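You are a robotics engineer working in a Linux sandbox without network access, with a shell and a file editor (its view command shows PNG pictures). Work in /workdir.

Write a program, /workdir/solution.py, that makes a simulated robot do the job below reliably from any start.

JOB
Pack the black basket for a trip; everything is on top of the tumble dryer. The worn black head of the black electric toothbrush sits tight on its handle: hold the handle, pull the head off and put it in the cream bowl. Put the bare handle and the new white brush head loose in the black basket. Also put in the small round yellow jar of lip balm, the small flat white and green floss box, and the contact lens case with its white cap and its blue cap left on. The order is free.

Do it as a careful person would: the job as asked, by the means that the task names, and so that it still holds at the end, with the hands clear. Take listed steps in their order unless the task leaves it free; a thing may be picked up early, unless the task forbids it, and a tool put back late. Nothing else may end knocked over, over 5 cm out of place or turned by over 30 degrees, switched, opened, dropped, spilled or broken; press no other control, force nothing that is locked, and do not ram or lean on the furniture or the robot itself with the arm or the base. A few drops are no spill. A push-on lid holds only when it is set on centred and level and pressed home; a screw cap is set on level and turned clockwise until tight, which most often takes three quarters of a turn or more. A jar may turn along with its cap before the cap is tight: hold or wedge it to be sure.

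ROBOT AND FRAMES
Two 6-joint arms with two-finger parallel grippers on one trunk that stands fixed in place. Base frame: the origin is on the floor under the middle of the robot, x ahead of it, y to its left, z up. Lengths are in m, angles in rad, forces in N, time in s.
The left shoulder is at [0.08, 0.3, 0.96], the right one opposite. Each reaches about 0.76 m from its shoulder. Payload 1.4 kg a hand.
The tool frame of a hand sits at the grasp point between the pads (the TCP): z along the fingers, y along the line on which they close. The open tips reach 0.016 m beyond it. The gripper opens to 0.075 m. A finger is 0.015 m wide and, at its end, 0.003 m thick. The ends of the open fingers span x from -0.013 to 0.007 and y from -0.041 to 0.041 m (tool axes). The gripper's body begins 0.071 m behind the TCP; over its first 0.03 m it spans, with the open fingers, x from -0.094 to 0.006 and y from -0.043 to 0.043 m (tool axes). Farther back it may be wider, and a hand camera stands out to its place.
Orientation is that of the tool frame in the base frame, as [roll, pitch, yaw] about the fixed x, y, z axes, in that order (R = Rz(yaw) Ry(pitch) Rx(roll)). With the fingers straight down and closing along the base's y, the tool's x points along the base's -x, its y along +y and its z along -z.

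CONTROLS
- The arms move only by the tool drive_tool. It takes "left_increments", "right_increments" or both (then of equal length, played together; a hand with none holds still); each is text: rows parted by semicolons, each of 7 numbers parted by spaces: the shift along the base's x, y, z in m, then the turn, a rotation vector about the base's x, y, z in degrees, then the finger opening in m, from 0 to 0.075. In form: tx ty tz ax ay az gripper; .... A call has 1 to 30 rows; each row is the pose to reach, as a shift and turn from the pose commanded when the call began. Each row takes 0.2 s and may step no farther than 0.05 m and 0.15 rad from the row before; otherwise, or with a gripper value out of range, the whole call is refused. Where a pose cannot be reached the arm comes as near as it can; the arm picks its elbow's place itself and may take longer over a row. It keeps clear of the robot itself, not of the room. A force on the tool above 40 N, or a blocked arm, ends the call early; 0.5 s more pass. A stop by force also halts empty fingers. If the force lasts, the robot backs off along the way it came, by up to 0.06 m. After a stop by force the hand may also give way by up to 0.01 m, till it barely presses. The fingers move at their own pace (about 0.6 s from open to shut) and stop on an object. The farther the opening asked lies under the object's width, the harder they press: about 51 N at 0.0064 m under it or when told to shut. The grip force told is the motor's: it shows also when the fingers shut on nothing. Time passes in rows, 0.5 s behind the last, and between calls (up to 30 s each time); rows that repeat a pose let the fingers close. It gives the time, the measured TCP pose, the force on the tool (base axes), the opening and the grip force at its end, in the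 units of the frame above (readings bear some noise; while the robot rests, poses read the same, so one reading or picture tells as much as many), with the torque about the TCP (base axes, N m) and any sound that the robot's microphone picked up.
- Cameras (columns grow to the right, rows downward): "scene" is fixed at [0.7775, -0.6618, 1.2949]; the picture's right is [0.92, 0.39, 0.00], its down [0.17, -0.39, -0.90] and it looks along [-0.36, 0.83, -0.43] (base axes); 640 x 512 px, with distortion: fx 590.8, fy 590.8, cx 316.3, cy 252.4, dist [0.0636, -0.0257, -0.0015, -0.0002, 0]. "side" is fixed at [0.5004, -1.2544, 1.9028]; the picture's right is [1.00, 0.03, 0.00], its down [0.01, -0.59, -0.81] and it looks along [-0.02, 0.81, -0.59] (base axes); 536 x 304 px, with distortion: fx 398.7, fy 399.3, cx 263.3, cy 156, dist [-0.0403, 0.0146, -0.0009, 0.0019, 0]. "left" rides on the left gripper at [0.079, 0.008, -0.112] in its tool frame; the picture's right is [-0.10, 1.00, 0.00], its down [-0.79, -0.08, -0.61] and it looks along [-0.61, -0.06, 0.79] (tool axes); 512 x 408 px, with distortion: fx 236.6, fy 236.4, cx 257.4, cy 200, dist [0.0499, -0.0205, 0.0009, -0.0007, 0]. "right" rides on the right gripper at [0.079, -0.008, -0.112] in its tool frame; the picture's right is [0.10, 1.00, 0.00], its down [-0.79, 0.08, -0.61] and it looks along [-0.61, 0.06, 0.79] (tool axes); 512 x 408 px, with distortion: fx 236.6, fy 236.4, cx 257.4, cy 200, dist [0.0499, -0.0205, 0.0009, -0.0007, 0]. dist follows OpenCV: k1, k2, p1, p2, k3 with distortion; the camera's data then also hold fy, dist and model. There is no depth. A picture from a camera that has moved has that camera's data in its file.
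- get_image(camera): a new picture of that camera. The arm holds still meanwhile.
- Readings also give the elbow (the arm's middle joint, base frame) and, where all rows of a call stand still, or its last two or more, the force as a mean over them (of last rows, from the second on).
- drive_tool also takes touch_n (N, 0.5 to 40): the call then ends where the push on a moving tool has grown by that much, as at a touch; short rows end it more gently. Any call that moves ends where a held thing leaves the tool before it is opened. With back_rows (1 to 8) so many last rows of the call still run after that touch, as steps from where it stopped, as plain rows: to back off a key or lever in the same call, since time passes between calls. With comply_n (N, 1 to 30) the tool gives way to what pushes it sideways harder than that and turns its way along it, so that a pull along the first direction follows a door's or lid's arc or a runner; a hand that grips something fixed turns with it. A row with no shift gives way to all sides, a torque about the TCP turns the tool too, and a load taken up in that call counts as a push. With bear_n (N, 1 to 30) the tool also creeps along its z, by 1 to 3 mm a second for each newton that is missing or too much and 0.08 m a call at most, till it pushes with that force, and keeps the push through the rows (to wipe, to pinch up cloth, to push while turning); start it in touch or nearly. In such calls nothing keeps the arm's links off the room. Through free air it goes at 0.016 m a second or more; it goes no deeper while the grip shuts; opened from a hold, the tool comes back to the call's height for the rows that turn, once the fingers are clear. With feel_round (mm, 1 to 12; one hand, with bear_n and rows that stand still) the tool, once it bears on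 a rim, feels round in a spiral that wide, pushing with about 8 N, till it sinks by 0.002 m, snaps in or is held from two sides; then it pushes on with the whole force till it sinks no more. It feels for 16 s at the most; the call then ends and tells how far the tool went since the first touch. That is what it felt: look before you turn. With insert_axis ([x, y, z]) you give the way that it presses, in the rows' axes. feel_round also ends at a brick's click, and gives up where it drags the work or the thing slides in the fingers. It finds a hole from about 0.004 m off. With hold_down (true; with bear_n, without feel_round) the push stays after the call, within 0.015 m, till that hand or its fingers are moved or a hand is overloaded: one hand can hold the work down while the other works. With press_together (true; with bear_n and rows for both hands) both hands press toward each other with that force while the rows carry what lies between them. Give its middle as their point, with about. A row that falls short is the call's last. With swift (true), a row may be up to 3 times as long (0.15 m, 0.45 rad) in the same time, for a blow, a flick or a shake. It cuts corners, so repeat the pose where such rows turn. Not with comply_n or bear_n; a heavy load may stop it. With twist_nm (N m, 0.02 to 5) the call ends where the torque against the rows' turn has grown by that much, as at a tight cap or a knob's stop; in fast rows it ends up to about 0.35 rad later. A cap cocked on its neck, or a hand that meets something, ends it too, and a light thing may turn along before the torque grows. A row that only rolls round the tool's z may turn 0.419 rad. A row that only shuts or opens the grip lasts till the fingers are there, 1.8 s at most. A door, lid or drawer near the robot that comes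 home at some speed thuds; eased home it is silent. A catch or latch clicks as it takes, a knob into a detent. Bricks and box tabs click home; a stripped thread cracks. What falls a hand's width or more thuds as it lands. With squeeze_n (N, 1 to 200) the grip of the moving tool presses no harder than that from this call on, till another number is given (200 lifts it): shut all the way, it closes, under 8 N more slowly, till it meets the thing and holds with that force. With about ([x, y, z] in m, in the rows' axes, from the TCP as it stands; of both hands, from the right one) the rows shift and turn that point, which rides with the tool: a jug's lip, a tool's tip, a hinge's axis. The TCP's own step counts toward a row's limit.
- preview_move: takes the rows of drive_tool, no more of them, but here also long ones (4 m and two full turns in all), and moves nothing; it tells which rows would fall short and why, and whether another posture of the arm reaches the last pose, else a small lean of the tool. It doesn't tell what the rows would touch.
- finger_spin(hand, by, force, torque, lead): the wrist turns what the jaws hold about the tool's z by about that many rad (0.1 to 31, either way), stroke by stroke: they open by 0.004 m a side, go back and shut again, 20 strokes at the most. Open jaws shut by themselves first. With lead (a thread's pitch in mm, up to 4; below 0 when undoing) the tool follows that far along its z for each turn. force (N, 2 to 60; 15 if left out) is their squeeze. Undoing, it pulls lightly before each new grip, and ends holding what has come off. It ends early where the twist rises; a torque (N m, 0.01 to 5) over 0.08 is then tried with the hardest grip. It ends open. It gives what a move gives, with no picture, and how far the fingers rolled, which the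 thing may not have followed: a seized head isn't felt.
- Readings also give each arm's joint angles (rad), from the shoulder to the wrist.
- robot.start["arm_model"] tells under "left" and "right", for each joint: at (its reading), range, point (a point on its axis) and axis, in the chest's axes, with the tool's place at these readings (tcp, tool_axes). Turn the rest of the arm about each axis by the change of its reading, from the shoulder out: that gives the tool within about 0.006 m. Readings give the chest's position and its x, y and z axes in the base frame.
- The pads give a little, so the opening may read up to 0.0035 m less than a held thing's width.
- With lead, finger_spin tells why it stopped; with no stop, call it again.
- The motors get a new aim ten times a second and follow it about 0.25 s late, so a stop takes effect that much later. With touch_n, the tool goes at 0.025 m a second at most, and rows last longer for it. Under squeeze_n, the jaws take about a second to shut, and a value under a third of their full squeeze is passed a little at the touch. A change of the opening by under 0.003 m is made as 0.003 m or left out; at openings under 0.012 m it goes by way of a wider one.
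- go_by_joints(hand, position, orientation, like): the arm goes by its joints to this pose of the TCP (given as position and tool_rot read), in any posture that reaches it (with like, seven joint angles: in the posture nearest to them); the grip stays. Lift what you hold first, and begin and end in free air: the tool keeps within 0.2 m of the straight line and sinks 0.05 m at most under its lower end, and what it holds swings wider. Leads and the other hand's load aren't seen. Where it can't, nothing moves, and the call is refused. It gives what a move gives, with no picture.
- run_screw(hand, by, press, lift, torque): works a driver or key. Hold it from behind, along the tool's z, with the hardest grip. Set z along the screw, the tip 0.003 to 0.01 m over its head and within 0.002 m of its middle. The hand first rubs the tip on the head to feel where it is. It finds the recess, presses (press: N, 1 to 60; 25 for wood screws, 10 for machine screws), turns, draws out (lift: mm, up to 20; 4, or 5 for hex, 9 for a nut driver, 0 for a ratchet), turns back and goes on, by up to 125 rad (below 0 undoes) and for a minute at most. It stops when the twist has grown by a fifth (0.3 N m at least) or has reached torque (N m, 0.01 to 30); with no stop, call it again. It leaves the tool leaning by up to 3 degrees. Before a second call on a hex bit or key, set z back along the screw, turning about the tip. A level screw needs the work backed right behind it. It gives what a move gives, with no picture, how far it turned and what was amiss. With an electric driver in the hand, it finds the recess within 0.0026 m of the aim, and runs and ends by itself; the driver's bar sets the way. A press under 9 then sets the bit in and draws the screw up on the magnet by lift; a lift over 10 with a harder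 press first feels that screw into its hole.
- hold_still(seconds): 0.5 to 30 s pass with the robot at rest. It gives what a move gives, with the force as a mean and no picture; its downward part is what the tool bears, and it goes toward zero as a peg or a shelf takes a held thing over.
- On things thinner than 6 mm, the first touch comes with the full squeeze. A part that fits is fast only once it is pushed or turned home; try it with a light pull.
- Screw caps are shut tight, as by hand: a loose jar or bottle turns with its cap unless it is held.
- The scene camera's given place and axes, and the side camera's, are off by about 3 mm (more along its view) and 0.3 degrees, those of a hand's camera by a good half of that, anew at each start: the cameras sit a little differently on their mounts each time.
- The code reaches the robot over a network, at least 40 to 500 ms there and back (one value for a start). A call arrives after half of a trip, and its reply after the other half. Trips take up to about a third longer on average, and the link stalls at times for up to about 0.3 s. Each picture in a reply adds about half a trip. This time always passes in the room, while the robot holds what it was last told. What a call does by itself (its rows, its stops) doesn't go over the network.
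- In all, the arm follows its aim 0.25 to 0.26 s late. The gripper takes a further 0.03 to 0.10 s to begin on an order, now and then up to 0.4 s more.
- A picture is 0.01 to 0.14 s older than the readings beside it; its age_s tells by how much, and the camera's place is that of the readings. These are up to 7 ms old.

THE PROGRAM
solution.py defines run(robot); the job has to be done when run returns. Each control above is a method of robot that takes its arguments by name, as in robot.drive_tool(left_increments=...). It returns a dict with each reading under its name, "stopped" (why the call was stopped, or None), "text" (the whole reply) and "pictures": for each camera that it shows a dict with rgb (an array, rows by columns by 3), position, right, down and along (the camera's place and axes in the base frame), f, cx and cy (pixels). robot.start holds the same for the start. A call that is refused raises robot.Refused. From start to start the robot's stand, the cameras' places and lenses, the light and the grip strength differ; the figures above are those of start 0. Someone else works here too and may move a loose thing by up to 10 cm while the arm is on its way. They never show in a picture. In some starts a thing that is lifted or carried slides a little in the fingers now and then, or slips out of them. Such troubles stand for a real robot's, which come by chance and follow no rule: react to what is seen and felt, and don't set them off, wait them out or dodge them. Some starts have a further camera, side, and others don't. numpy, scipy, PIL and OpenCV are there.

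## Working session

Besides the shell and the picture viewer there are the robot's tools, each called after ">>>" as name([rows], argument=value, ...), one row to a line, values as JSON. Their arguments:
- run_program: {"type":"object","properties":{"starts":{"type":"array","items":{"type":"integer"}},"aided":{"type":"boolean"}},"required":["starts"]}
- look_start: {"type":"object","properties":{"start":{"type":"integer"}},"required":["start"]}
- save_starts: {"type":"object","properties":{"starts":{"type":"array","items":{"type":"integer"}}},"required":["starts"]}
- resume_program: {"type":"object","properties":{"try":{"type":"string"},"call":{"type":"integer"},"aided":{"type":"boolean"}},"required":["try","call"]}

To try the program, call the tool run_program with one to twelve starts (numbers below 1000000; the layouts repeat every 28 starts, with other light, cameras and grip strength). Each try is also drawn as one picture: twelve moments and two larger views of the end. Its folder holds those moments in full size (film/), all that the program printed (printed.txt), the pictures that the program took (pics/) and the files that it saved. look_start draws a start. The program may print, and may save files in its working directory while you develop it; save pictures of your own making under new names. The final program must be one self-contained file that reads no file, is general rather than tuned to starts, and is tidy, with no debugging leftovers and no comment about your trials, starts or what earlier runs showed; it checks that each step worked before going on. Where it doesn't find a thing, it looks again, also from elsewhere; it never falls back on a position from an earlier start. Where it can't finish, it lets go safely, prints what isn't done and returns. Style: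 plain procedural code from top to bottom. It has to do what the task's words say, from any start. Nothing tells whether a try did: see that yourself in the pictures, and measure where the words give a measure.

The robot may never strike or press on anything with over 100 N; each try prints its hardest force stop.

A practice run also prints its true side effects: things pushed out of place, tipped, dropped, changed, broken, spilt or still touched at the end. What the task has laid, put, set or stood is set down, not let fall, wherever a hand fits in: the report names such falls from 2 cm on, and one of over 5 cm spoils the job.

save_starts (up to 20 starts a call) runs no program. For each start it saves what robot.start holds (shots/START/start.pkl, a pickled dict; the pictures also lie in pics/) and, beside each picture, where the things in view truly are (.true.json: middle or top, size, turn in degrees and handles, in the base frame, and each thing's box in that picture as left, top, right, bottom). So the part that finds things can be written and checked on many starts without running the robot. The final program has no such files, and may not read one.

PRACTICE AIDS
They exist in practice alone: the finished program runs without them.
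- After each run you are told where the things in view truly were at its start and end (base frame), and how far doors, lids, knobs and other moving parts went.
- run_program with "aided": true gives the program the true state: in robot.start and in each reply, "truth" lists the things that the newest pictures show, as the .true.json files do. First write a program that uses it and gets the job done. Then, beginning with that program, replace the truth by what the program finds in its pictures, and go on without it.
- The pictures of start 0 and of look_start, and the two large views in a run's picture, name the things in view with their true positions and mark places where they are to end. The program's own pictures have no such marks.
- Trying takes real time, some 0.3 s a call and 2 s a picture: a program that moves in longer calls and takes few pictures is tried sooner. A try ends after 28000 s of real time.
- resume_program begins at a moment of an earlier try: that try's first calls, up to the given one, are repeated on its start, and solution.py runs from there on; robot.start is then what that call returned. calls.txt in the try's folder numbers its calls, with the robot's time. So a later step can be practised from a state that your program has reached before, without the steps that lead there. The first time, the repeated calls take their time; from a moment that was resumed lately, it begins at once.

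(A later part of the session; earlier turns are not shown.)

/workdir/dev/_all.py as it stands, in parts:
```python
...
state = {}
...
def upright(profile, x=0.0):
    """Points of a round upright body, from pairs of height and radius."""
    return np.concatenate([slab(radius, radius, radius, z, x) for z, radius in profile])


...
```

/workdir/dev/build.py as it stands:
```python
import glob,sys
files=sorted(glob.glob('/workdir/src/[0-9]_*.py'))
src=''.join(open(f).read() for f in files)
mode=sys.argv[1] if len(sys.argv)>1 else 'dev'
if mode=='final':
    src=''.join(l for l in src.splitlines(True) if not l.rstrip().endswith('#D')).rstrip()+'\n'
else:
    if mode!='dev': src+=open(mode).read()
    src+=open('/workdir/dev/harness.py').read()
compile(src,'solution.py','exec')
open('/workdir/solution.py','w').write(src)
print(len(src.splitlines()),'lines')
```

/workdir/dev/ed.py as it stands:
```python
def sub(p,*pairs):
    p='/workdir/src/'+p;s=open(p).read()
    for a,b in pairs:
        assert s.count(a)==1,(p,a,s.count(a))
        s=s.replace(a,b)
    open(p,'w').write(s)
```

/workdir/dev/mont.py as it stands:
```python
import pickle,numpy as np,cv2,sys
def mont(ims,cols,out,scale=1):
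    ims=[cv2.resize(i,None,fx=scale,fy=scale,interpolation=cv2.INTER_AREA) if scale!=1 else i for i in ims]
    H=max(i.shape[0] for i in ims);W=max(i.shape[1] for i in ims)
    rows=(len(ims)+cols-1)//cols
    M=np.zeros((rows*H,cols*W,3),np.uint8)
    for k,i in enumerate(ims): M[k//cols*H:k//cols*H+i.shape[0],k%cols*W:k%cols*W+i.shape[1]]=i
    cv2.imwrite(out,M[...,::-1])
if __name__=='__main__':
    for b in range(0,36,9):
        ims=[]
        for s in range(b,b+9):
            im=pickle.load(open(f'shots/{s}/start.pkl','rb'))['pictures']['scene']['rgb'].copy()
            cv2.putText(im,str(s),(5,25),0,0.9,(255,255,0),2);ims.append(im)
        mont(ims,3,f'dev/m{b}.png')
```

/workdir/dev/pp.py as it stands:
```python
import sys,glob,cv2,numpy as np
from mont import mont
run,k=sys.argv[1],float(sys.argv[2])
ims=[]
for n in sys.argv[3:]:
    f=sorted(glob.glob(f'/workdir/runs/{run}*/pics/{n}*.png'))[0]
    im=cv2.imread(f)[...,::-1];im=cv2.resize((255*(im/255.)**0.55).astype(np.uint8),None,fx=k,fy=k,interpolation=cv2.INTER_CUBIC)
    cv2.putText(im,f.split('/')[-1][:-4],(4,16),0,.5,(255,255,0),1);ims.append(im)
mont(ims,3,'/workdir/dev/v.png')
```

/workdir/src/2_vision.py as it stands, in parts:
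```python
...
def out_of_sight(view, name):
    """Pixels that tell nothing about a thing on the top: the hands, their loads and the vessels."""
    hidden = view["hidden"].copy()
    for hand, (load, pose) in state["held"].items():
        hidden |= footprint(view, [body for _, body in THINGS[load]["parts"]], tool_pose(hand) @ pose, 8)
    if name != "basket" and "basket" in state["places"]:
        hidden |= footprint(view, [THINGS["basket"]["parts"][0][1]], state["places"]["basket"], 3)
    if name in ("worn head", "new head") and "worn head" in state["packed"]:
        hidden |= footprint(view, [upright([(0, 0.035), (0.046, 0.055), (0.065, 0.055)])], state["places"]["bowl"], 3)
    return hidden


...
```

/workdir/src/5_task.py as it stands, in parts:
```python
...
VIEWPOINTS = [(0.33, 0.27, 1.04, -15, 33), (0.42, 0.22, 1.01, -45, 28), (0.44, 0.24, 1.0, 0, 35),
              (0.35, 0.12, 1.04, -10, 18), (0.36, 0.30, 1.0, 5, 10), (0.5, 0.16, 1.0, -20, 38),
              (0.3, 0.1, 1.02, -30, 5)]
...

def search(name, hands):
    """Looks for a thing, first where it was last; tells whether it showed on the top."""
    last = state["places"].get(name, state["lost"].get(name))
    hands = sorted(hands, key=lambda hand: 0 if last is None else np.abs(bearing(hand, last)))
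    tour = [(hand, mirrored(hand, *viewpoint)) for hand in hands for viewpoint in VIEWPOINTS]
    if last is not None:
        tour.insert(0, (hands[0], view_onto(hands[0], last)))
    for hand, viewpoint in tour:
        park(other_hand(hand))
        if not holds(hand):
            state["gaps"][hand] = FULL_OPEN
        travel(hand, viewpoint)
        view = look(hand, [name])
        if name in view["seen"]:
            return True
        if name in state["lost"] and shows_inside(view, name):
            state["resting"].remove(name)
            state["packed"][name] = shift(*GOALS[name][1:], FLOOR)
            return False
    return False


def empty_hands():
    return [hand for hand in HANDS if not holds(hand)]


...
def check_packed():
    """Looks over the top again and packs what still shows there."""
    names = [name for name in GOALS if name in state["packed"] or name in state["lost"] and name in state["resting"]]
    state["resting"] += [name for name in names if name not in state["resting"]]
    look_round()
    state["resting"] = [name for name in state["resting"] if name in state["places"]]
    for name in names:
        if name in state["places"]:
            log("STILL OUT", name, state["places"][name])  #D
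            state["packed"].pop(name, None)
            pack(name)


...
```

View /workdir/dev/v.png

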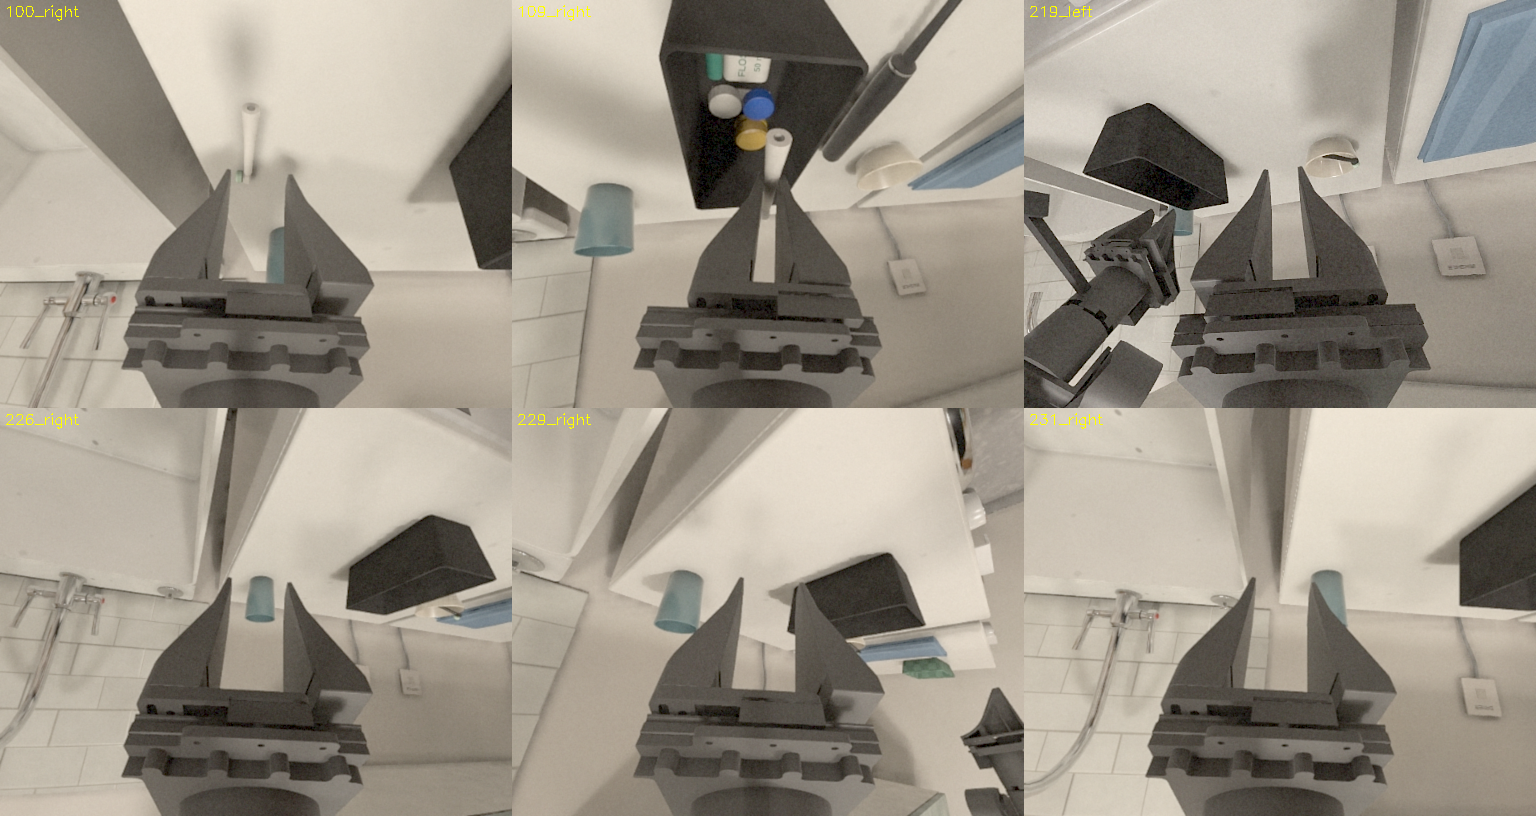

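```bash
cd /workdir/dev && python pp.py 023_start45 1 204 221 223 234 236 243
```

```text
(no output)
```

View /workdir/dev/v.png

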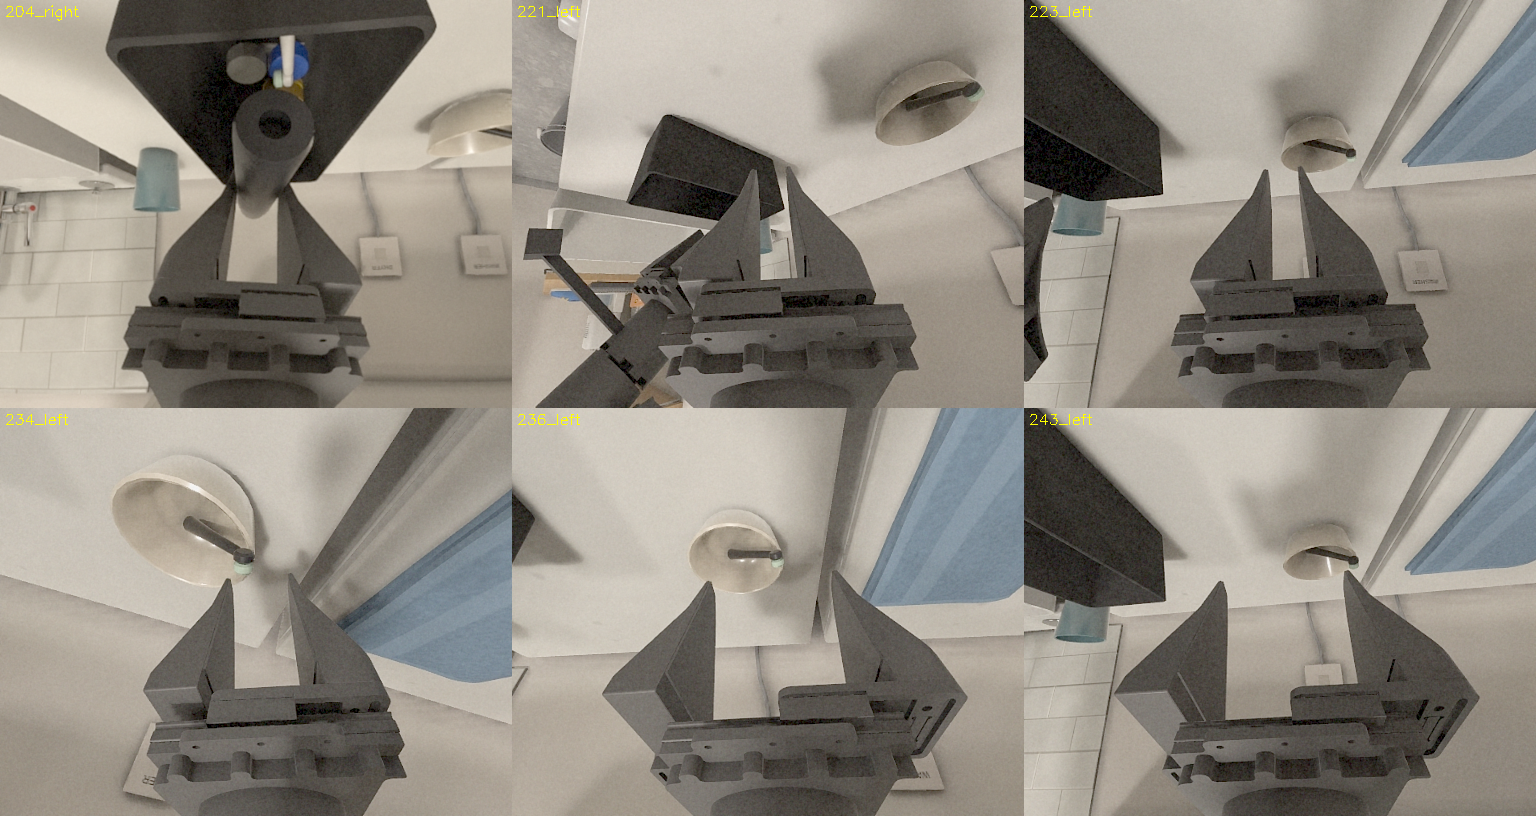

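```bash
cd /workdir/dev && ls ../runs/023_start43/pics/*.png | xargs -n1 basename | tr '\n' ' '; python pp.py 023_start43 1 $(ls ../runs/023_start43/pics/*.png | xargs -n1 basename | sed 's/.png//' | tail -14 | sed -n '2p;4p;8p;10p;11p;13p')
```

```text
000_left.png 000_right.png 000_scene.png 000_side.png 003_left.png 006_left.png 008_left.png 012_right.png 015_right.png 017_right.png 021_left.png 031_left.png 048_right.png 058_right.png 074_right.png 083_right.png 100_right.png 108_right.png 126_left.png 161_left.png 177_left.png 206_right.png 221_left.png 223_left.png 225_left.png 228_right.png 231_right.png 233_right.png 
```

View /workdir/dev/v.png

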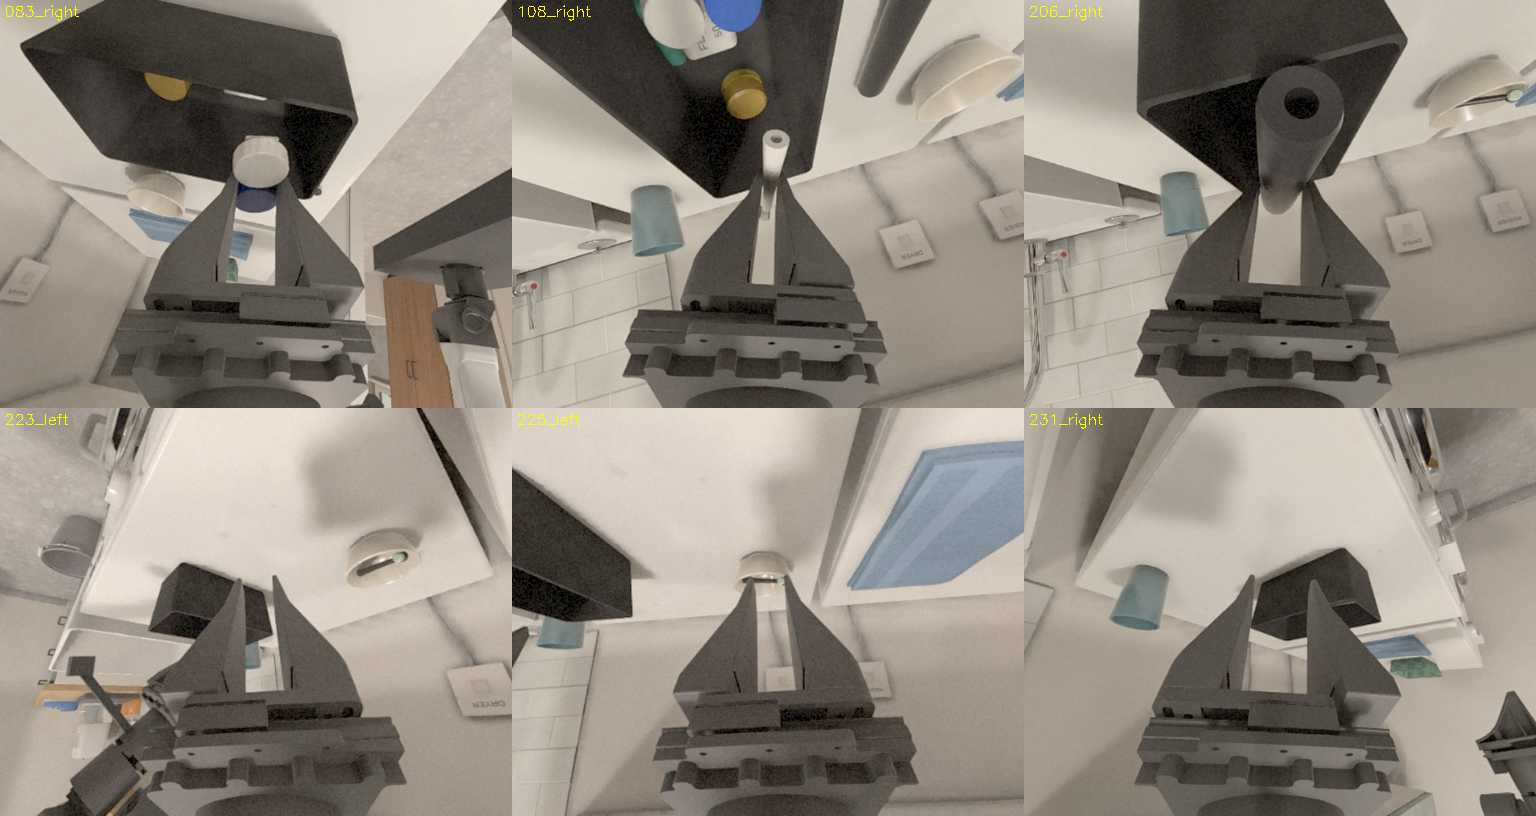

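```bash
cd /workdir/dev && python - <<'E'
from ed import sub
sub('2_vision.py',
("upright([(0, 0.035), (0.046, 0.055), (0.065, 0.055)])], state[\"places\"][\"bowl\"], 3)","upright([(0, 0.035), (0.04, 0.07), (0.07, 0.07)])], state[\"places\"][\"bowl\"], 3)"))
sub('5_task.py',
("def search(name, hands):","def search(name, hands, viewpoints=VIEWPOINTS):"),
("for hand in hands for viewpoint in VIEWPOINTS]","for hand in hands for viewpoint in viewpoints]"),
('''    """Looks over the top again and packs what still shows there."""''','''    """Looks over the top again and packs what still shows there, also from close by."""'''),
("""        if name in state["places"]:
            log("STILL OUT\"""","""        if name in state["places"] and search(name, empty_hands(), []):
            log("STILL OUT\""""))
E
sed -n '/^def search/,/^def empty_hands/p;/^def check_packed/,/^def do_job/p' ../src/5_task.py
```

```text
def search(name, hands, viewpoints=VIEWPOINTS):
    """Looks for a thing, first where it was last; tells whether it showed on the top."""
    last = state["places"].get(name, state["lost"].get(name))
    hands = sorted(hands, key=lambda hand: 0 if last is None else np.abs(bearing(hand, last)))
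    tour = [(hand, mirrored(hand, *viewpoint)) for hand in hands for viewpoint in viewpoints]
    if last is not None:
        tour.insert(0, (hands[0], view_onto(hands[0], last)))
    for hand, viewpoint in tour:
        park(other_hand(hand))
        if not holds(hand):
            state["gaps"][hand] = FULL_OPEN
        travel(hand, viewpoint)
        view = look(hand, [name])
        if name in view["seen"]:
            return True
        if name in state["lost"] and shows_inside(view, name):
            state["resting"].remove(name)
            state["packed"][name] = shift(*GOALS[name][1:], FLOOR)
            return False
    return False


def empty_hands():
def check_packed():
    """Looks over the top again and packs what still shows there, also from close by."""
    names = [name for name in GOALS if name in state["packed"] or name in state["lost"] and name in state["resting"]]
    state["resting"] += [name for name in names if name not in state["resting"]]
    look_round()
    state["resting"] = [name for name in state["resting"] if name in state["places"]]
    for name in names:
        if name in state["places"] and search(name, empty_hands(), []):
            log("STILL OUT", name, state["places"][name])  #D
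            state["packed"].pop(name, None)
            pack(name)


def do_job():
```

```bash
cd /workdir && python dev/build.py
```

```text
1705 lines
```

>>> run_program(starts=[46,47,48,49,50,51,52,53], aided=true)

```text
start 46: the program ran to its end; ended at 334 s after 224 calls; force stops 0; side effects: none; picture: runs/024_start46/film.png
truly, at the start (base frame, m): electric toothbrush middle [0.556, 0.12, 0.866], turned -90.0 degrees; black brush basket top [0.53, -0.02, 0.853], turned 0.0 degrees; lip balm jar middle [0.59, -0.13, 0.863], turned -90.0 degrees; sealed floss box middle [0.52, 0.22, 0.858], turned -90.0 degrees; contact lens case middle [0.5, -0.14, 0.856], turned 0.0 degrees; new brush head middle [0.569, -0.231, 0.856], turned 0.0 degrees; tumble dryer start button middle [0.354, -0.235, 0.76], slid to -0.0 (shut 0.0, open 0.002); tumble dryer water tank middle [0.428, 0.208, 0.768], slid to 0.0 (shut 0.0, open 0.2); washing machine start button middle [0.374, 0.395, 0.76], slid to -0.0 (shut 0.0, open 0.002); white lens case cap middle [0.484, -0.14, 0.86], turned 0.0 degrees; worn brush head middle [0.439, 0.12, 0.865], turned -90.0 degrees; blue lens case cap middle [0.516, -0.14, 0.86], turned 0.0 degrees; tumble dryer power button middle [0.354, -0.13, 0.76], slid to -0.0 (shut 0.0, open 0.002); washing machine power button middle [0.374, 0.5, 0.76], slid to -0.0 (shut 0.0, open 0.002); lather bowl middle [0.65, 0.22, 0.873], turned -90.0 degrees; blue hand towel middle [0.631, 0.485, 0.858], its own corners [[0.478, 0.384, 0.855], [0.778, 0.384, 0.854], [0.779, 0.392, 0.863], [0.481, 0.393, 0.864]], 58% lying open
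truly, at the end (base frame, m): electric toothbrush middle [0.532, -0.001, 0.898], turned 94.0 degrees; black brush basket top [0.528, -0.019, 0.853], turned 0.0 degrees; lip balm jar middle [0.574, -0.007, 0.867], turned -66.0 degrees; sealed floss box middle [0.508, -0.022, 0.862], turned -178.0 degrees; new brush head middle [0.522, -0.017, 0.879], turned 158.0 degrees; tumble dryer start button middle [0.354, -0.235, 0.76], slid to -0.0 (shut 0.0, open 0.002); tumble dryer water tank middle [0.428, 0.208, 0.768], slid to 0.0 (shut 0.0, open 0.2); tumble dryer power button middle [0.354, -0.13, 0.76], slid to -0.0 (shut 0.0, open 0.002); blue hand towel middle [0.631, 0.485, 0.858], its own corners [[0.478, 0.384, 0.855], [0.778, 0.384, 0.854], [0.779, 0.392, 0.863], [0.481, 0.393, 0.864]], 58% lying open; lather bowl middle [0.65, 0.22, 0.873], turned -90.0 degrees; worn brush head middle [0.668, 0.222, 0.883], turned -172.0 degrees; white lens case cap middle [0.497, -0.042, 0.881], turned 94.0 degrees; washing machine program dial middle [0.366, 0.655, 0.776], turned to 0.0 degrees (shut 0.0, open 315.0); tumble dryer program dial middle [0.346, 0.025, 0.776], turned to 0.0 degrees (shut 0.0, open 315.0); blue lens case cap middle [0.495, -0.01, 0.881], turned 94.0 degrees; black brush basket middle [0.528, -0.019, 0.895], turned 0.0 degrees
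truly, parts that move: tumble dryer start button slides from 0 (shut) to 2 (open) mm: -0 at the start, -0 to -0 on the way, -0 at the end; tumble dryer water tank slides from 0 (shut) to 200 (open) mm: 0 at the start, 0 to 0 on the way, 0 at the end; washing machine start button slides from 0 (shut) to 2 (open) mm: -0 at the start, -0 to -0 on the way, -0 at the end; tumble dryer power button slides from 0 (shut) to 2 (open) mm: -0 at the start, -0 to -0 on the way, -0 at the end; washing machine power button slides from 0 (shut) to 2 (open) mm: -0 at the start, -0 to -0 on the way, -0 at the end; tumble dryer program dial turns from 0 (shut) to 315 (open) degrees: 0 at the start, 0 to 0 on the way, 0 at the end; washing machine program dial turns from 0 (shut) to 315 (open) degrees: 0 at the start, 0 to 0 on the way, 0 at the end; toothbrush power button slides from 0 (shut) to 3 (open) mm: -0 at the start, -0 to -0 on the way, -0 at the end

start 47: the program ran to its end; ended at 308 s after 218 calls; force stops 0; side effects: none; picture: runs/024_start47/film.png
truly, at the start (base frame, m): electric toothbrush middle [0.506, 0.22, 0.866], turned -90.0 degrees; black brush basket top [0.48, 0.08, 0.853], turned 0.0 degrees; lip balm jar middle [0.54, -0.03, 0.863], turned -90.0 degrees; sealed floss box middle [0.47, 0.32, 0.858], turned -90.0 degrees; contact lens case middle [0.45, -0.04, 0.856], turned 0.0 degrees; new brush head middle [0.519, -0.131, 0.856], turned 0.0 degrees; worn brush head middle [0.389, 0.22, 0.865], turned -90.0 degrees; tumble dryer water tank middle [0.378, 0.308, 0.768], slid to 0.0 (shut 0.0, open 0.2); lather bowl middle [0.6, 0.32, 0.873], turned -90.0 degrees; tumble dryer program dial middle [0.296, 0.125, 0.776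], turned to 0.0 degrees (shut 0.0, open 315.0); black brush basket middle [0.48, 0.08, 0.895], turned 0.0 degrees; washing machine start button middle [0.324, 0.495, 0.76], slid to -0.0 (shut 0.0, open 0.002); white lens case cap middle [0.434, -0.04, 0.86], turned 0.0 degrees; blue lens case cap middle [0.466, -0.04, 0.86], turned 0.0 degrees; blue hand towel middle [0.581, 0.585, 0.858], its own corners [[0.428, 0.484, 0.855], [0.728, 0.484, 0.854], [0.729, 0.492, 0.863], [0.431, 0.493, 0.864]], 58% lying open; tooth mug middle [0.7, -0.1, 0.898], turned -90.0 degrees
truly, at the end (base frame, m): electric toothbrush middle [0.489, 0.069, 0.884], turned -101.0 degrees; black brush basket top [0.48, 0.08, 0.853], turned 0.0 degrees; lip balm jar middle [0.533, 0.096, 0.867], turned -76.0 degrees; sealed floss box middle [0.443, 0.078, 0.862], turned 178.0 degrees; new brush head middle [0.456, 0.113, 0.871], turned -103.0 degrees; tumble dryer water tank middle [0.378, 0.308, 0.768], slid to 0.0 (shut 0.0, open 0.2); lather bowl middle [0.6, 0.32, 0.873], turned -90.0 degrees; worn brush head middle [0.604, 0.308, 0.881], turned 105.0 degrees; tumble dryer program dial middle [0.296, 0.125, 0.776], turned to 0.0 degrees (shut 0.0, open 315.0); tumble dryer start button middle [0.304, -0.135, 0.76], slid to -0.0 (shut 0.0, open 0.002); blue lens case cap middle [0.491, 0.1, 0.864], turned 91.0 degrees; black brush basket middle [0.48, 0.08, 0.895], turned 0.0 degrees; white lens case cap middle [0.492, 0.068, 0.864], turned 91.0 degrees; blue hand towel middle [0.581, 0.585, 0.858], its own corners [[0.428, 0.484, 0.855], [0.728, 0.484, 0.854], [0.729, 0.492, 0.863], [0.431, 0.493, 0.864]], 58% lying open
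truly, parts that move: tumble dryer water tank slides from 0 (shut) to 200 (open) mm: 0 at the start, 0 to 0 on the way, 0 at the end; tumble dryer program dial turns from 0 (shut) to 315 (open) degrees: 0 at the start, 0 to 0 on the way, 0 at the end; washing machine start button slides from 0 (shut) to 2 (open) mm: -0 at the start, -0 to -0 on the way, -0 at the end; tumble dryer power button slides from 0 (shut) to 2 (open) mm: -0 at the start, -0 to -0 on the way, -0 at the end; toothbrush power button slides from 0 (shut) to 3 (open) mm: -0 at the start, -0 to -0 on the way, -0 at the end; tumble dryer door turns from 0 (shut) to 130 (open) degrees: 0 at the start, 0 to 0 on the way, 0 at the end; washing machine program dial turns from 0 (shut) to 315 (open) degrees: 0 at the start, 0 to 0 on the way, 0 at the end; tumble dryer start button slides from 0 (shut) to 2 (open) mm: -0 at the start, -0 to -0 on the way, -0 at the end

start 48: the program ran to its end; ended at 438 s after 240 calls; force stops 0; side effects: none; picture: runs/024_start48/film.png
truly, at the start (base frame, m): electric toothbrush middle [0.506, 0.17, 0.866], turned -90.0 degrees; black brush basket top [0.48, 0.03, 0.853], turned 0.0 degrees; lip balm jar middle [0.54, -0.08, 0.863], turned -90.0 degrees; sealed floss box middle [0.47, 0.27, 0.858], turned -90.0 degrees; contact lens case middle [0.45, -0.09, 0.856], turned 0.0 degrees; new brush head middle [0.519, -0.181, 0.856], turned 0.0 degrees; tumble dryer water tank middle [0.378, 0.258, 0.768], slid to 0.0 (shut 0.0, open 0.2); worn brush head middle [0.389, 0.17, 0.865], turned -90.0 degrees; washing machine start button middle [0.324, 0.445, 0.76], slid to -0.0 (shut 0.0, open 0.002); lather bowl middle [0.6,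 0.27, 0.873], turned -90.0 degrees; white lens case cap middle [0.434, -0.09, 0.86], turned 0.0 degrees; blue lens case cap middle [0.466, -0.09, 0.86], turned 0.0 degrees; tumble dryer program dial middle [0.296, 0.075, 0.776], turned to 0.0 degrees (shut 0.0, open 315.0); black brush basket middle [0.48, 0.03, 0.895], turned 0.0 degrees; blue hand towel middle [0.581, 0.535, 0.858], its own corners [[0.428, 0.434, 0.855], [0.728, 0.434, 0.854], [0.729, 0.442, 0.863], [0.431, 0.443, 0.864]], 58% lying open; tooth mug middle [0.7, -0.15, 0.898], turned -90.0 degrees
truly, at the end (base frame, m): electric toothbrush middle [0.477, 0.031, 0.889], turned 80.0 degrees; black brush basket top [0.48, 0.029, 0.853], turned 0.0 degrees; lip balm jar middle [0.534, 0.043, 0.867], turned -83.0 degrees; sealed floss box middle [0.447, 0.018, 0.862], turned 180.0 degrees; new brush head middle [0.455, 0.046, 0.877], turned -77.0 degrees; tumble dryer water tank middle [0.378, 0.258, 0.768], slid to 0.0 (shut 0.0, open 0.2); tumble dryer start button middle [0.304, -0.185, 0.76], slid to -0.0 (shut 0.0, open 0.002); lather bowl middle [0.6, 0.27, 0.873], turned -90.0 degrees; worn brush head middle [0.611, 0.275, 0.883], turned 156.0 degrees; blue hand towel middle [0.581, 0.535, 0.858], its own corners [[0.428, 0.434, 0.855], [0.728, 0.434, 0.854], [0.729, 0.442, 0.863], [0.431, 0.443, 0.864]], 58% lying open; tumble dryer power button middle [0.304, -0.08, 0.76], slid to -0.0 (shut 0.0, open 0.002); tumble dryer program dial middle [0.296, 0.075, 0.776], turned to 0.0 degrees (shut 0.0, open 315.0); blue lens case cap middle [0.493, 0.047, 0.864], turned 89.0 degrees; black brush basket middle [0.48, 0.029, 0.895], turned 0.0 degrees; white lens case cap middle [0.493, 0.015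, 0.864], turned 89.0 degrees; washing machine program dial middle [0.316, 0.705, 0.776], turned to 0.0 degrees (shut 0.0, open 315.0)
truly, parts that move: tumble dryer water tank slides from 0 (shut) to 200 (open) mm: 0 at the start, 0 to 0 on the way, 0 at the end; washing machine start button slides from 0 (shut) to 2 (open) mm: -0 at the start, -0 to -0 on the way, -0 at the end; tumble dryer program dial turns from 0 (shut) to 315 (open) degrees: 0 at the start, 0 to 0 on the way, 0 at the end; washing machine program dial turns from 0 (shut) to 315 (open) degrees: 0 at the start, 0 to 0 on the way, 0 at the end; toothbrush power button slides from 0 (shut) to 3 (open) mm: -0 at the start, -0 to -0 on the way, -0 at the end; tumble dryer door turns from 0 (shut) to 130 (open) degrees: 0 at the start, 0 to 0 on the way, 0 at the end; tumble dryer power button slides from 0 (shut) to 2 (open) mm: -0 at the start, -0 to -0 on the way, -0 at the end; tumble dryer start button slides from 0 (shut) to 2 (open) mm: -0 at the start, -0 to -0 on the way, -0 at the end

start 49: the program ran to its end; ended at 430 s after 225 calls; force stops 0; side effects: none; picture: runs/024_start49/film.png
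truly, at the start (base frame, m): electric toothbrush middle [0.556, 0.12, 0.866], turned -90.0 degrees; black brush basket top [0.53, -0.02, 0.853], turned 0.0 degrees; lip balm jar middle [0.59, -0.13, 0.863], turned -90.0 degrees; sealed floss box middle [0.52, 0.22, 0.858], turned -90.0 degrees; contact lens case middle [0.5, -0.14, 0.856], turned 0.0 degrees; new brush head middle [0.569, -0.231, 0.856], turned 0.0 degrees; tumble dryer start button middle [0.354, -0.235, 0.76], slid to -0.0 (shut 0.0, open 0.002); tumble dryer water tank middle [0.428, 0.208, 0.768], slid to 0.0 (shut 0.0, open 0.2); washing machine start button middle [0.374, 0.395, 0.76], slid to -0.0 (shut 0.0, open 0.002); white lens case cap middle [0.484, -0.14, 0.86], turned 0.0 degrees; worn brush head middle [0.439, 0.12, 0.865], turned -90.0 degrees; blue lens case cap middle [0.516, -0.14, 0.86], turned 0.0 degrees; tumble dryer power button middle [0.354, -0.13, 0.76], slid to -0.0 (shut 0.0, open 0.002); washing machine power button middle [0.374, 0.5, 0.76], slid to -0.0 (shut 0.0, open 0.002); lather bowl middle [0.65, 0.22, 0.873], turned -90.0 degrees; blue hand towel middle [0.631, 0.485, 0.858], its own corners [[0.478, 0.384, 0.855], [0.778, 0.384, 0.854], [0.779, 0.392, 0.863], [0.481, 0.393, 0.864]], 58% lying open
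truly, at the end (base frame, m): electric toothbrush middle [0.54, -0.034, 0.889], turned -50.0 degrees; black brush basket top [0.53, -0.021, 0.853], turned 0.0 degrees; lip balm jar middle [0.563, -0.007, 0.867], turned -49.0 degrees; sealed floss box middle [0.512, -0.031, 0.862], turned -176.0 degrees; new brush head middle [0.504, -0.011, 0.89], turned 100.0 degrees; tumble dryer start button middle [0.354, -0.235, 0.76], slid to -0.0 (shut 0.0, open 0.002); tumble dryer water tank middle [0.428, 0.208, 0.768], slid to 0.0 (shut 0.0, open 0.2); tumble dryer power button middle [0.354, -0.13, 0.76], slid to -0.0 (shut 0.0, open 0.002); blue hand towel middle [0.631, 0.485, 0.858], its own corners [[0.478, 0.384, 0.855], [0.778, 0.384, 0.854], [0.779, 0.392, 0.863], [0.481, 0.393, 0.864]], 58% lying open; worn brush head middle [0.653, 0.218, 0.893], turned 152.0 degrees; lather bowl middle [0.65, 0.22, 0.873], turned -90.0 degrees; tumble dryer program dial middle [0.346, 0.025, 0.776], turned to 0.0 degrees (shut 0.0, open 315.0); blue lens case cap middle [0.496, -0.012, 0.88], turned 87.0 degrees; black brush basket middle [0.53, -0.021, 0.895], turned 0.0 degrees
truly, parts that move: tumble dryer start button slides from 0 (shut) to 2 (open) mm: -0 at the start, -0 to -0 on the way, -0 at the end; tumble dryer water tank slides from 0 (shut) to 200 (open) mm: 0 at the start, 0 to 0 on the way, 0 at the end; washing machine start button slides from 0 (shut) to 2 (open) mm: -0 at the start, -0 to -0 on the way, -0 at the end; tumble dryer power button slides from 0 (shut) to 2 (open) mm: -0 at the start, -0 to -0 on the way, -0 at the end; washing machine power button slides from 0 (shut) to 2 (open) mm: -0 at the start, -0 to -0 on the way, -0 at the end; tumble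 dryer program dial turns from 0 (shut) to 315 (open) degrees: 0 at the start, 0 to 0 on the way, 0 at the end; toothbrush power button slides from 0 (shut) to 3 (open) mm: -0 at the start, -0 to -0 on the way, -0 at the end; tumble dryer door turns from 0 (shut) to 130 (open) degrees: 0 at the start, 0 to 0 on the way, 0 at the end

start 50: the program ran to its end; ended at 323 s after 226 calls; force stops 0; side effects: none; picture: runs/024_start50/film.png
truly, at the start (base frame, m): electric toothbrush middle [0.506, 0.22, 0.866], turned -90.0 degrees; black brush basket top [0.48, 0.08, 0.853], turned 0.0 degrees; lip balm jar middle [0.54, -0.03, 0.863], turned -90.0 degrees; sealed floss box middle [0.47, 0.32, 0.858], turned -90.0 degrees; contact lens case middle [0.45, -0.04, 0.856], turned 0.0 degrees; new brush head middle [0.519, -0.131, 0.856], turned 0.0 degrees; worn brush head middle [0.389, 0.22, 0.865], turned -90.0 degrees; tumble dryer water tank middle [0.378, 0.308, 0.768], slid to 0.0 (shut 0.0, open 0.2); lather bowl middle [0.6, 0.32, 0.873], turned -90.0 degrees; tumble dryer start button middle [0.304, -0.135, 0.76], slid to -0.0 (shut 0.0, open 0.002); tumble dryer program dial middle [0.296, 0.125, 0.776], turned to 0.0 degrees (shut 0.0, open 315.0); black brush basket middle [0.48, 0.08, 0.895], turned 0.0 degrees; washing machine start button middle [0.324, 0.495, 0.76], slid to -0.0 (shut 0.0, open 0.002); white lens case cap middle [0.434, -0.04, 0.86], turned 0.0 degrees; blue lens case cap middle [0.466, -0.04, 0.86], turned 0.0 degrees; blue hand towel middle [0.581, 0.585, 0.858], its own corners [[0.428, 0.484, 0.855], [0.728, 0.484, 0.854], [0.729, 0.492, 0.863], [0.431, 0.493, 0.864]], 58% lying open
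truly, at the end (base frame, m): electric toothbrush middle [0.475, 0.095, 0.884], turned 99.0 degrees; lip balm jar middle [0.517, 0.065, 0.867], turned -71.0 degrees; new brush head middle [0.452, 0.063, 0.876], turned 4.0 degrees; tumble dryer water tank middle [0.378, 0.308, 0.768], slid to 0.0 (shut 0.0, open 0.2); worn brush head middle [0.588, 0.317, 0.884], turned 102.0 degrees; lather bowl middle [0.6, 0.32, 0.873], turned -90.0 degrees; blue lens case cap middle [0.48, 0.096, 0.864], turned 89.0 degrees; black brush basket middle [0.48, 0.08, 0.895], turned 0.0 degrees; tumble dryer program dial middle [0.296, 0.125, 0.776], turned to 0.0 degrees (shut 0.0, open 315.0); tumble dryer start button middle [0.304, -0.135, 0.76], slid to -0.0 (shut 0.0, open 0.002); white lens case cap middle [0.48, 0.064, 0.864], turned 89.0 degrees; blue hand towel middle [0.581, 0.585, 0.858], its own corners [[0.428, 0.484, 0.855], [0.728, 0.484, 0.854], [0.729, 0.492, 0.863], [0.431, 0.493, 0.864]], 58% lying open
truly, parts that move: tumble dryer water tank slides from 0 (shut) to 200 (open) mm: 0 at the start, 0 to 0 on the way, 0 at the end; tumble dryer start button slides from 0 (shut) to 2 (open) mm: -0 at the start, -0 to -0 on the way, -0 at the end; tumble dryer program dial turns from 0 (shut) to 315 (open) degrees: 0 at the start, 0 to 0 on the way, 0 at the end; washing machine start button slides from 0 (shut) to 2 (open) mm: -0 at the start, -0 to -0 on the way, -0 at the end; tumble dryer power button slides from 0 (shut) to 2 (open) mm: -0 at the start, -0 to -0 on the way, -0 at the end; toothbrush power button slides from 0 (shut) to 3 (open) mm: 0.7 at the start, -0 to 0.7 on the way, -0 at the end

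start 51: the program ran to its end; ended at 356 s after 222 calls; force stops 0; side effects: none; picture: runs/024_start51/film.png
truly, at the start (base frame, m): electric toothbrush middle [0.506, 0.17, 0.866], turned -90.0 degrees; black brush basket top [0.48, 0.03, 0.853], turned 0.0 degrees; lip balm jar middle [0.54, -0.08, 0.863], turned -90.0 degrees; sealed floss box middle [0.47, 0.27, 0.858], turned -90.0 degrees; contact lens case middle [0.45, -0.09, 0.856], turned 0.0 degrees; new brush head middle [0.519, -0.181, 0.856], turned 0.0 degrees; tumble dryer water tank middle [0.378, 0.258, 0.768], slid to 0.0 (shut 0.0, open 0.2); worn brush head middle [0.389, 0.17, 0.865], turned -90.0 degrees; lather bowl middle [0.6, 0.27, 0.873], turned -90.0 degrees; white lens case cap middle [0.434, -0.09, 0.86], turned 0.0 degrees; blue lens case cap middle [0.466, -0.09, 0.86], turned 0.0 degrees; tumble dryer program dial middle [0.296, 0.075, 0.776], turned to 0.0 degrees (shut 0.0, open 315.0); black brush basket middle [0.48, 0.03, 0.895], turned 0.0 degrees; blue hand towel middle [0.581, 0.535, 0.858], its own corners [[0.428, 0.434, 0.855], [0.728, 0.434, 0.854], [0.729, 0.442, 0.863], [0.431, 0.443, 0.864]], 58% lying open; tooth mug middle [0.7, -0.15, 0.898], turned -90.0 degrees; washing machine program dial middle [0.316, 0.705, 0.776], turned to 0.0 degrees (shut 0.0, open 315.0)
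truly, at the end (base frame, m): electric toothbrush middle [0.49, 0.016, 0.884], turned 80.0 degrees; black brush basket top [0.48, 0.03, 0.853], turned 0.0 degrees; lip balm jar middle [0.519, 0.051, 0.867], turned -26.0 degrees; sealed floss box middle [0.441, 0.022, 0.862], turned -179.0 degrees; new brush head middle [0.457, 0.051, 0.872], turned -61.0 degrees; tumble dryer water tank middle [0.378, 0.258, 0.768], slid to 0.0 (shut 0.0, open 0.2); tumble dryer start button middle [0.304, -0.185, 0.76], slid to -0.0 (shut 0.0, open 0.002); worn brush head middle [0.595, 0.272, 0.882], turned 9.0 degrees; lather bowl middle [0.599, 0.27, 0.873], turned -90.0 degrees; blue hand towel middle [0.581, 0.535, 0.858], its own corners [[0.428, 0.434, 0.855], [0.728, 0.434, 0.854], [0.729, 0.442, 0.863], [0.431, 0.443, 0.864]], 58% lying open; tumble dryer power button middle [0.304, -0.08, 0.76], slid to -0.0 (shut 0.0, open 0.002); tumble dryer program dial middle [0.296, 0.075, 0.776], turned to 0.0 degrees (shut 0.0, open 315.0); blue lens case cap middle [0.485, 0.048, 0.864], turned 88.0 degrees; black brush basket middle [0.48, 0.03, 0.895], turned 0.0 degrees; white lens case cap middle [0.484, 0.016, 0.864], turned 88.0 degrees; tooth mug middle [0.7, -0.15, 0.898], turned -90.0 degrees
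truly, parts that move: tumble dryer water tank slides from 0 (shut) to 200 (open) mm: 0 at the start, 0 to 0 on the way, 0 at the end; tumble dryer program dial turns from 0 (shut) to 315 (open) degrees: 0 at the start, 0 to 0 on the way, 0 at the end; washing machine program dial turns from 0 (shut) to 315 (open) degrees: 0 at the start, 0 to 0 on the way, 0 at the end; tumble dryer power button slides from 0 (shut) to 2 (open) mm: -0 at the start, -0 to -0 on the way, -0 at the end; toothbrush power button slides from 0 (shut) to 3 (open) mm: -0 at the start, -0 to -0 on the way, -0 at the end; tumble dryer door turns from 0 (shut) to 130 (open) degrees: 0 at the start, 0 to 0 on the way, 0 at the end; tumble dryer start button slides from 0 (shut) to 2 (open) mm: -0 at the start, -0 to -0 on the way, -0 at the end

start 52: the program ran to its end; ended at 348 s after 215 calls; force stops 0; side effects: right basket was pushed out of place; right basket was dropped, not set down; picture: runs/024_start52/film.png
truly, at the start (base frame, m): electric toothbrush middle [0.556, 0.12, 0.866], turned -90.0 degrees; black brush basket top [0.53, -0.02, 0.853], turned 0.0 degrees; lip balm jar middle [0.59, -0.13, 0.863], turned -90.0 degrees; sealed floss box middle [0.52, 0.22, 0.858], turned -90.0 degrees; contact lens case middle [0.5, -0.14, 0.856], turned 0.0 degrees; new brush head middle [0.569, -0.231, 0.856], turned 0.0 degrees; tumble dryer start button middle [0.354, -0.235, 0.76], slid to -0.0 (shut 0.0, open 0.002); tumble dryer water tank middle [0.428, 0.208, 0.768], slid to 0.0 (shut 0.0, open 0.2); washing machine start button middle [0.374, 0.395, 0.76], slid to -0.0 (shut 0.0, open 0.002); white lens case cap middle [0.484, -0.14, 0.86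], turned 0.0 degrees; worn brush head middle [0.439, 0.12, 0.865], turned -90.0 degrees; blue lens case cap middle [0.516, -0.14, 0.86], turned 0.0 degrees; tumble dryer power button middle [0.354, -0.13, 0.76], slid to -0.0 (shut 0.0, open 0.002); washing machine power button middle [0.374, 0.5, 0.76], slid to -0.0 (shut 0.0, open 0.002); lather bowl middle [0.65, 0.22, 0.873], turned -90.0 degrees; blue hand towel middle [0.631, 0.485, 0.858], its own corners [[0.478, 0.384, 0.855], [0.778, 0.384, 0.854], [0.779, 0.392, 0.863], [0.481, 0.393, 0.864]], 58% lying open
truly, at the end (base frame, m): electric toothbrush middle [0.478, -0.208, 0.871], turned -96.0 degrees; lip balm jar middle [-0.229, -0.354, 0.017], turned 67.0 degrees; sealed floss box middle [-0.14, -0.326, 0.012], turned 15.0 degrees; new brush head middle [0.52, -0.194, 0.857], turned -18.0 degrees; worn brush head middle [0.362, -0.204, 0.858], turned -96.0 degrees; toothbrush power button middle [0.449, -0.214, 0.856], slid to -0.0 (shut 0.0, open 0.003); tumble dryer start button middle [0.354, -0.235, 0.76], slid to -0.0 (shut 0.0, open 0.002); tumble dryer water tank middle [0.428, 0.208, 0.768], slid to 0.0 (shut 0.0, open 0.2); tumble dryer power button middle [0.354, -0.13, 0.76], slid to -0.0 (shut 0.0, open 0.002); blue hand towel middle [0.631, 0.485, 0.858], its own corners [[0.478, 0.384, 0.855], [0.778, 0.384, 0.854], [0.779, 0.392, 0.863], [0.481, 0.393, 0.864]], 58% lying open; lather bowl middle [0.65, 0.22, 0.873], turned -90.0 degrees; washing machine program dial middle [0.366, 0.655, 0.776], turned to 0.0 degrees (shut 0.0, open 315.0); tumble dryer program dial middle [0.346, 0.025, 0.776], turned to 0.0 degrees (shut 0.0, open 315.0)
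truly, parts that move: tumble dryer start button slides from 0 (shut) to 2 (open) mm: -0 at the start, -0 to -0 on the way, -0 at the end; tumble dryer water tank slides from 0 (shut) to 200 (open) mm: 0 at the start, 0 to 0 on the way, 0 at the end; washing machine start button slides from 0 (shut) to 2 (open) mm: -0 at the start, -0 to -0 on the way, -0 at the end; tumble dryer power button slides from 0 (shut) to 2 (open) mm: -0 at the start, -0 to -0 on the way, -0 at the end; washing machine power button slides from 0 (shut) to 2 (open) mm: -0 at the start, -0 to -0 on the way, -0 at the end; tumble dryer program dial turns from 0 (shut) to 315 (open) degrees: 0 at the start, 0 to 0 on the way, 0 at the end; washing machine program dial turns from 0 (shut) to 315 (open) degrees: 0 at the start, 0 to 0 on the way, 0 at the end; tumble dryer door turns from 0 (shut) to 130 (open) degrees: 0 at the start, 0 to 0 on the way, 0 at the end
Not done: the new head is not known to be in the basket.
Not done: the worn head is not known to be in the bowl.
Not done: the handle is not known to be in the basket.

start 53: the program ran to its end; ended at 342 s after 219 calls; force stops 0; side effects: none; picture: runs/024_start53/film.png
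truly, at the start (base frame, m): electric toothbrush middle [0.506, 0.22, 0.866], turned -90.0 degrees; black brush basket top [0.48, 0.08, 0.853], turned 0.0 degrees; lip balm jar middle [0.54, -0.03, 0.863], turned -90.0 degrees; sealed floss box middle [0.47, 0.32, 0.858], turned -90.0 degrees; contact lens case middle [0.45, -0.04, 0.856], turned 0.0 degrees; new brush head middle [0.519, -0.131, 0.856], turned 0.0 degrees; worn brush head middle [0.389, 0.22, 0.865], turned -90.0 degrees; tumble dryer water tank middle [0.378, 0.308, 0.768], slid to 0.0 (shut 0.0, open 0.2); lather bowl middle [0.6, 0.32, 0.873], turned -90.0 degrees; tumble dryer start button middle [0.304, -0.135, 0.76], slid to -0.0 (shut 0.0, open 0.002); tumble dryer program dial middle [0.296, 0.125, 0.776], turned to 0.0 degrees (shut 0.0, open 315.0); black brush basket middle [0.48, 0.08, 0.895], turned 0.0 degrees; washing machine start button middle [0.324, 0.495, 0.76], slid to -0.0 (shut 0.0, open 0.002); white lens case cap middle [0.434, -0.04, 0.86], turned 0.0 degrees; blue lens case cap middle [0.466, -0.04, 0.86], turned 0.0 degrees; tumble dryer power button middle [0.304, -0.03, 0.76], slid to -0.0 (shut 0.0, open 0.002)
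truly, at the end (base frame, m): electric toothbrush middle [0.469, 0.093, 0.889], turned 104.0 degrees; lip balm jar middle [0.526, 0.095, 0.867], turned -76.0 degrees; sealed floss box middle [0.445, 0.077, 0.862], turned 180.0 degrees; new brush head middle [0.454, 0.113, 0.871], turned -90.0 degrees; tumble dryer water tank middle [0.378, 0.308, 0.768], slid to 0.0 (shut 0.0, open 0.2); worn brush head middle [0.598, 0.323, 0.883], turned -56.0 degrees; lather bowl middle [0.602, 0.32, 0.873], turned -90.0 degrees; tumble dryer start button middle [0.304, -0.135, 0.76], slid to -0.0 (shut 0.0, open 0.002); tumble dryer program dial middle [0.296, 0.125, 0.776], turned to 0.0 degrees (shut 0.0, open 315.0); blue lens case cap middle [0.493, 0.101, 0.864], turned 90.0 degrees; black brush basket middle [0.48, 0.08, 0.895], turned 0.0 degrees; white lens case cap middle [0.493, 0.069, 0.864], turned 90.0 degrees; blue hand towel middle [0.581, 0.585, 0.858], its own corners [[0.428, 0.484, 0.855], [0.728, 0.484, 0.854], [0.729, 0.492, 0.863], [0.431, 0.493, 0.864]], 58% lying open; tumble dryer power button middle [0.304, -0.03, 0.76], slid to -0.0 (shut 0.0, open 0.002)
truly, parts that move: tumble dryer water tank slides from 0 (shut) to 200 (open) mm: 0 at the start, 0 to 0 on the way, 0 at the end; tumble dryer start button slides from 0 (shut) to 2 (open) mm: -0 at the start, -0 to -0 on the way, -0 at the end; tumble dryer program dial turns from 0 (shut) to 315 (open) degrees: 0 at the start, 0 to 0 on the way, 0 at the end; washing machine start button slides from 0 (shut) to 2 (open) mm: -0 at the start, -0 to -0 on the way, -0 at the end; tumble dryer power button slides from 0 (shut) to 2 (open) mm: -0 at the start, -0 to -0 on the way, -0 at the end; toothbrush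 power button slides from 0 (shut) to 3 (open) mm: -0 at the start, -0 to -0 on the way, -0 at the end
```

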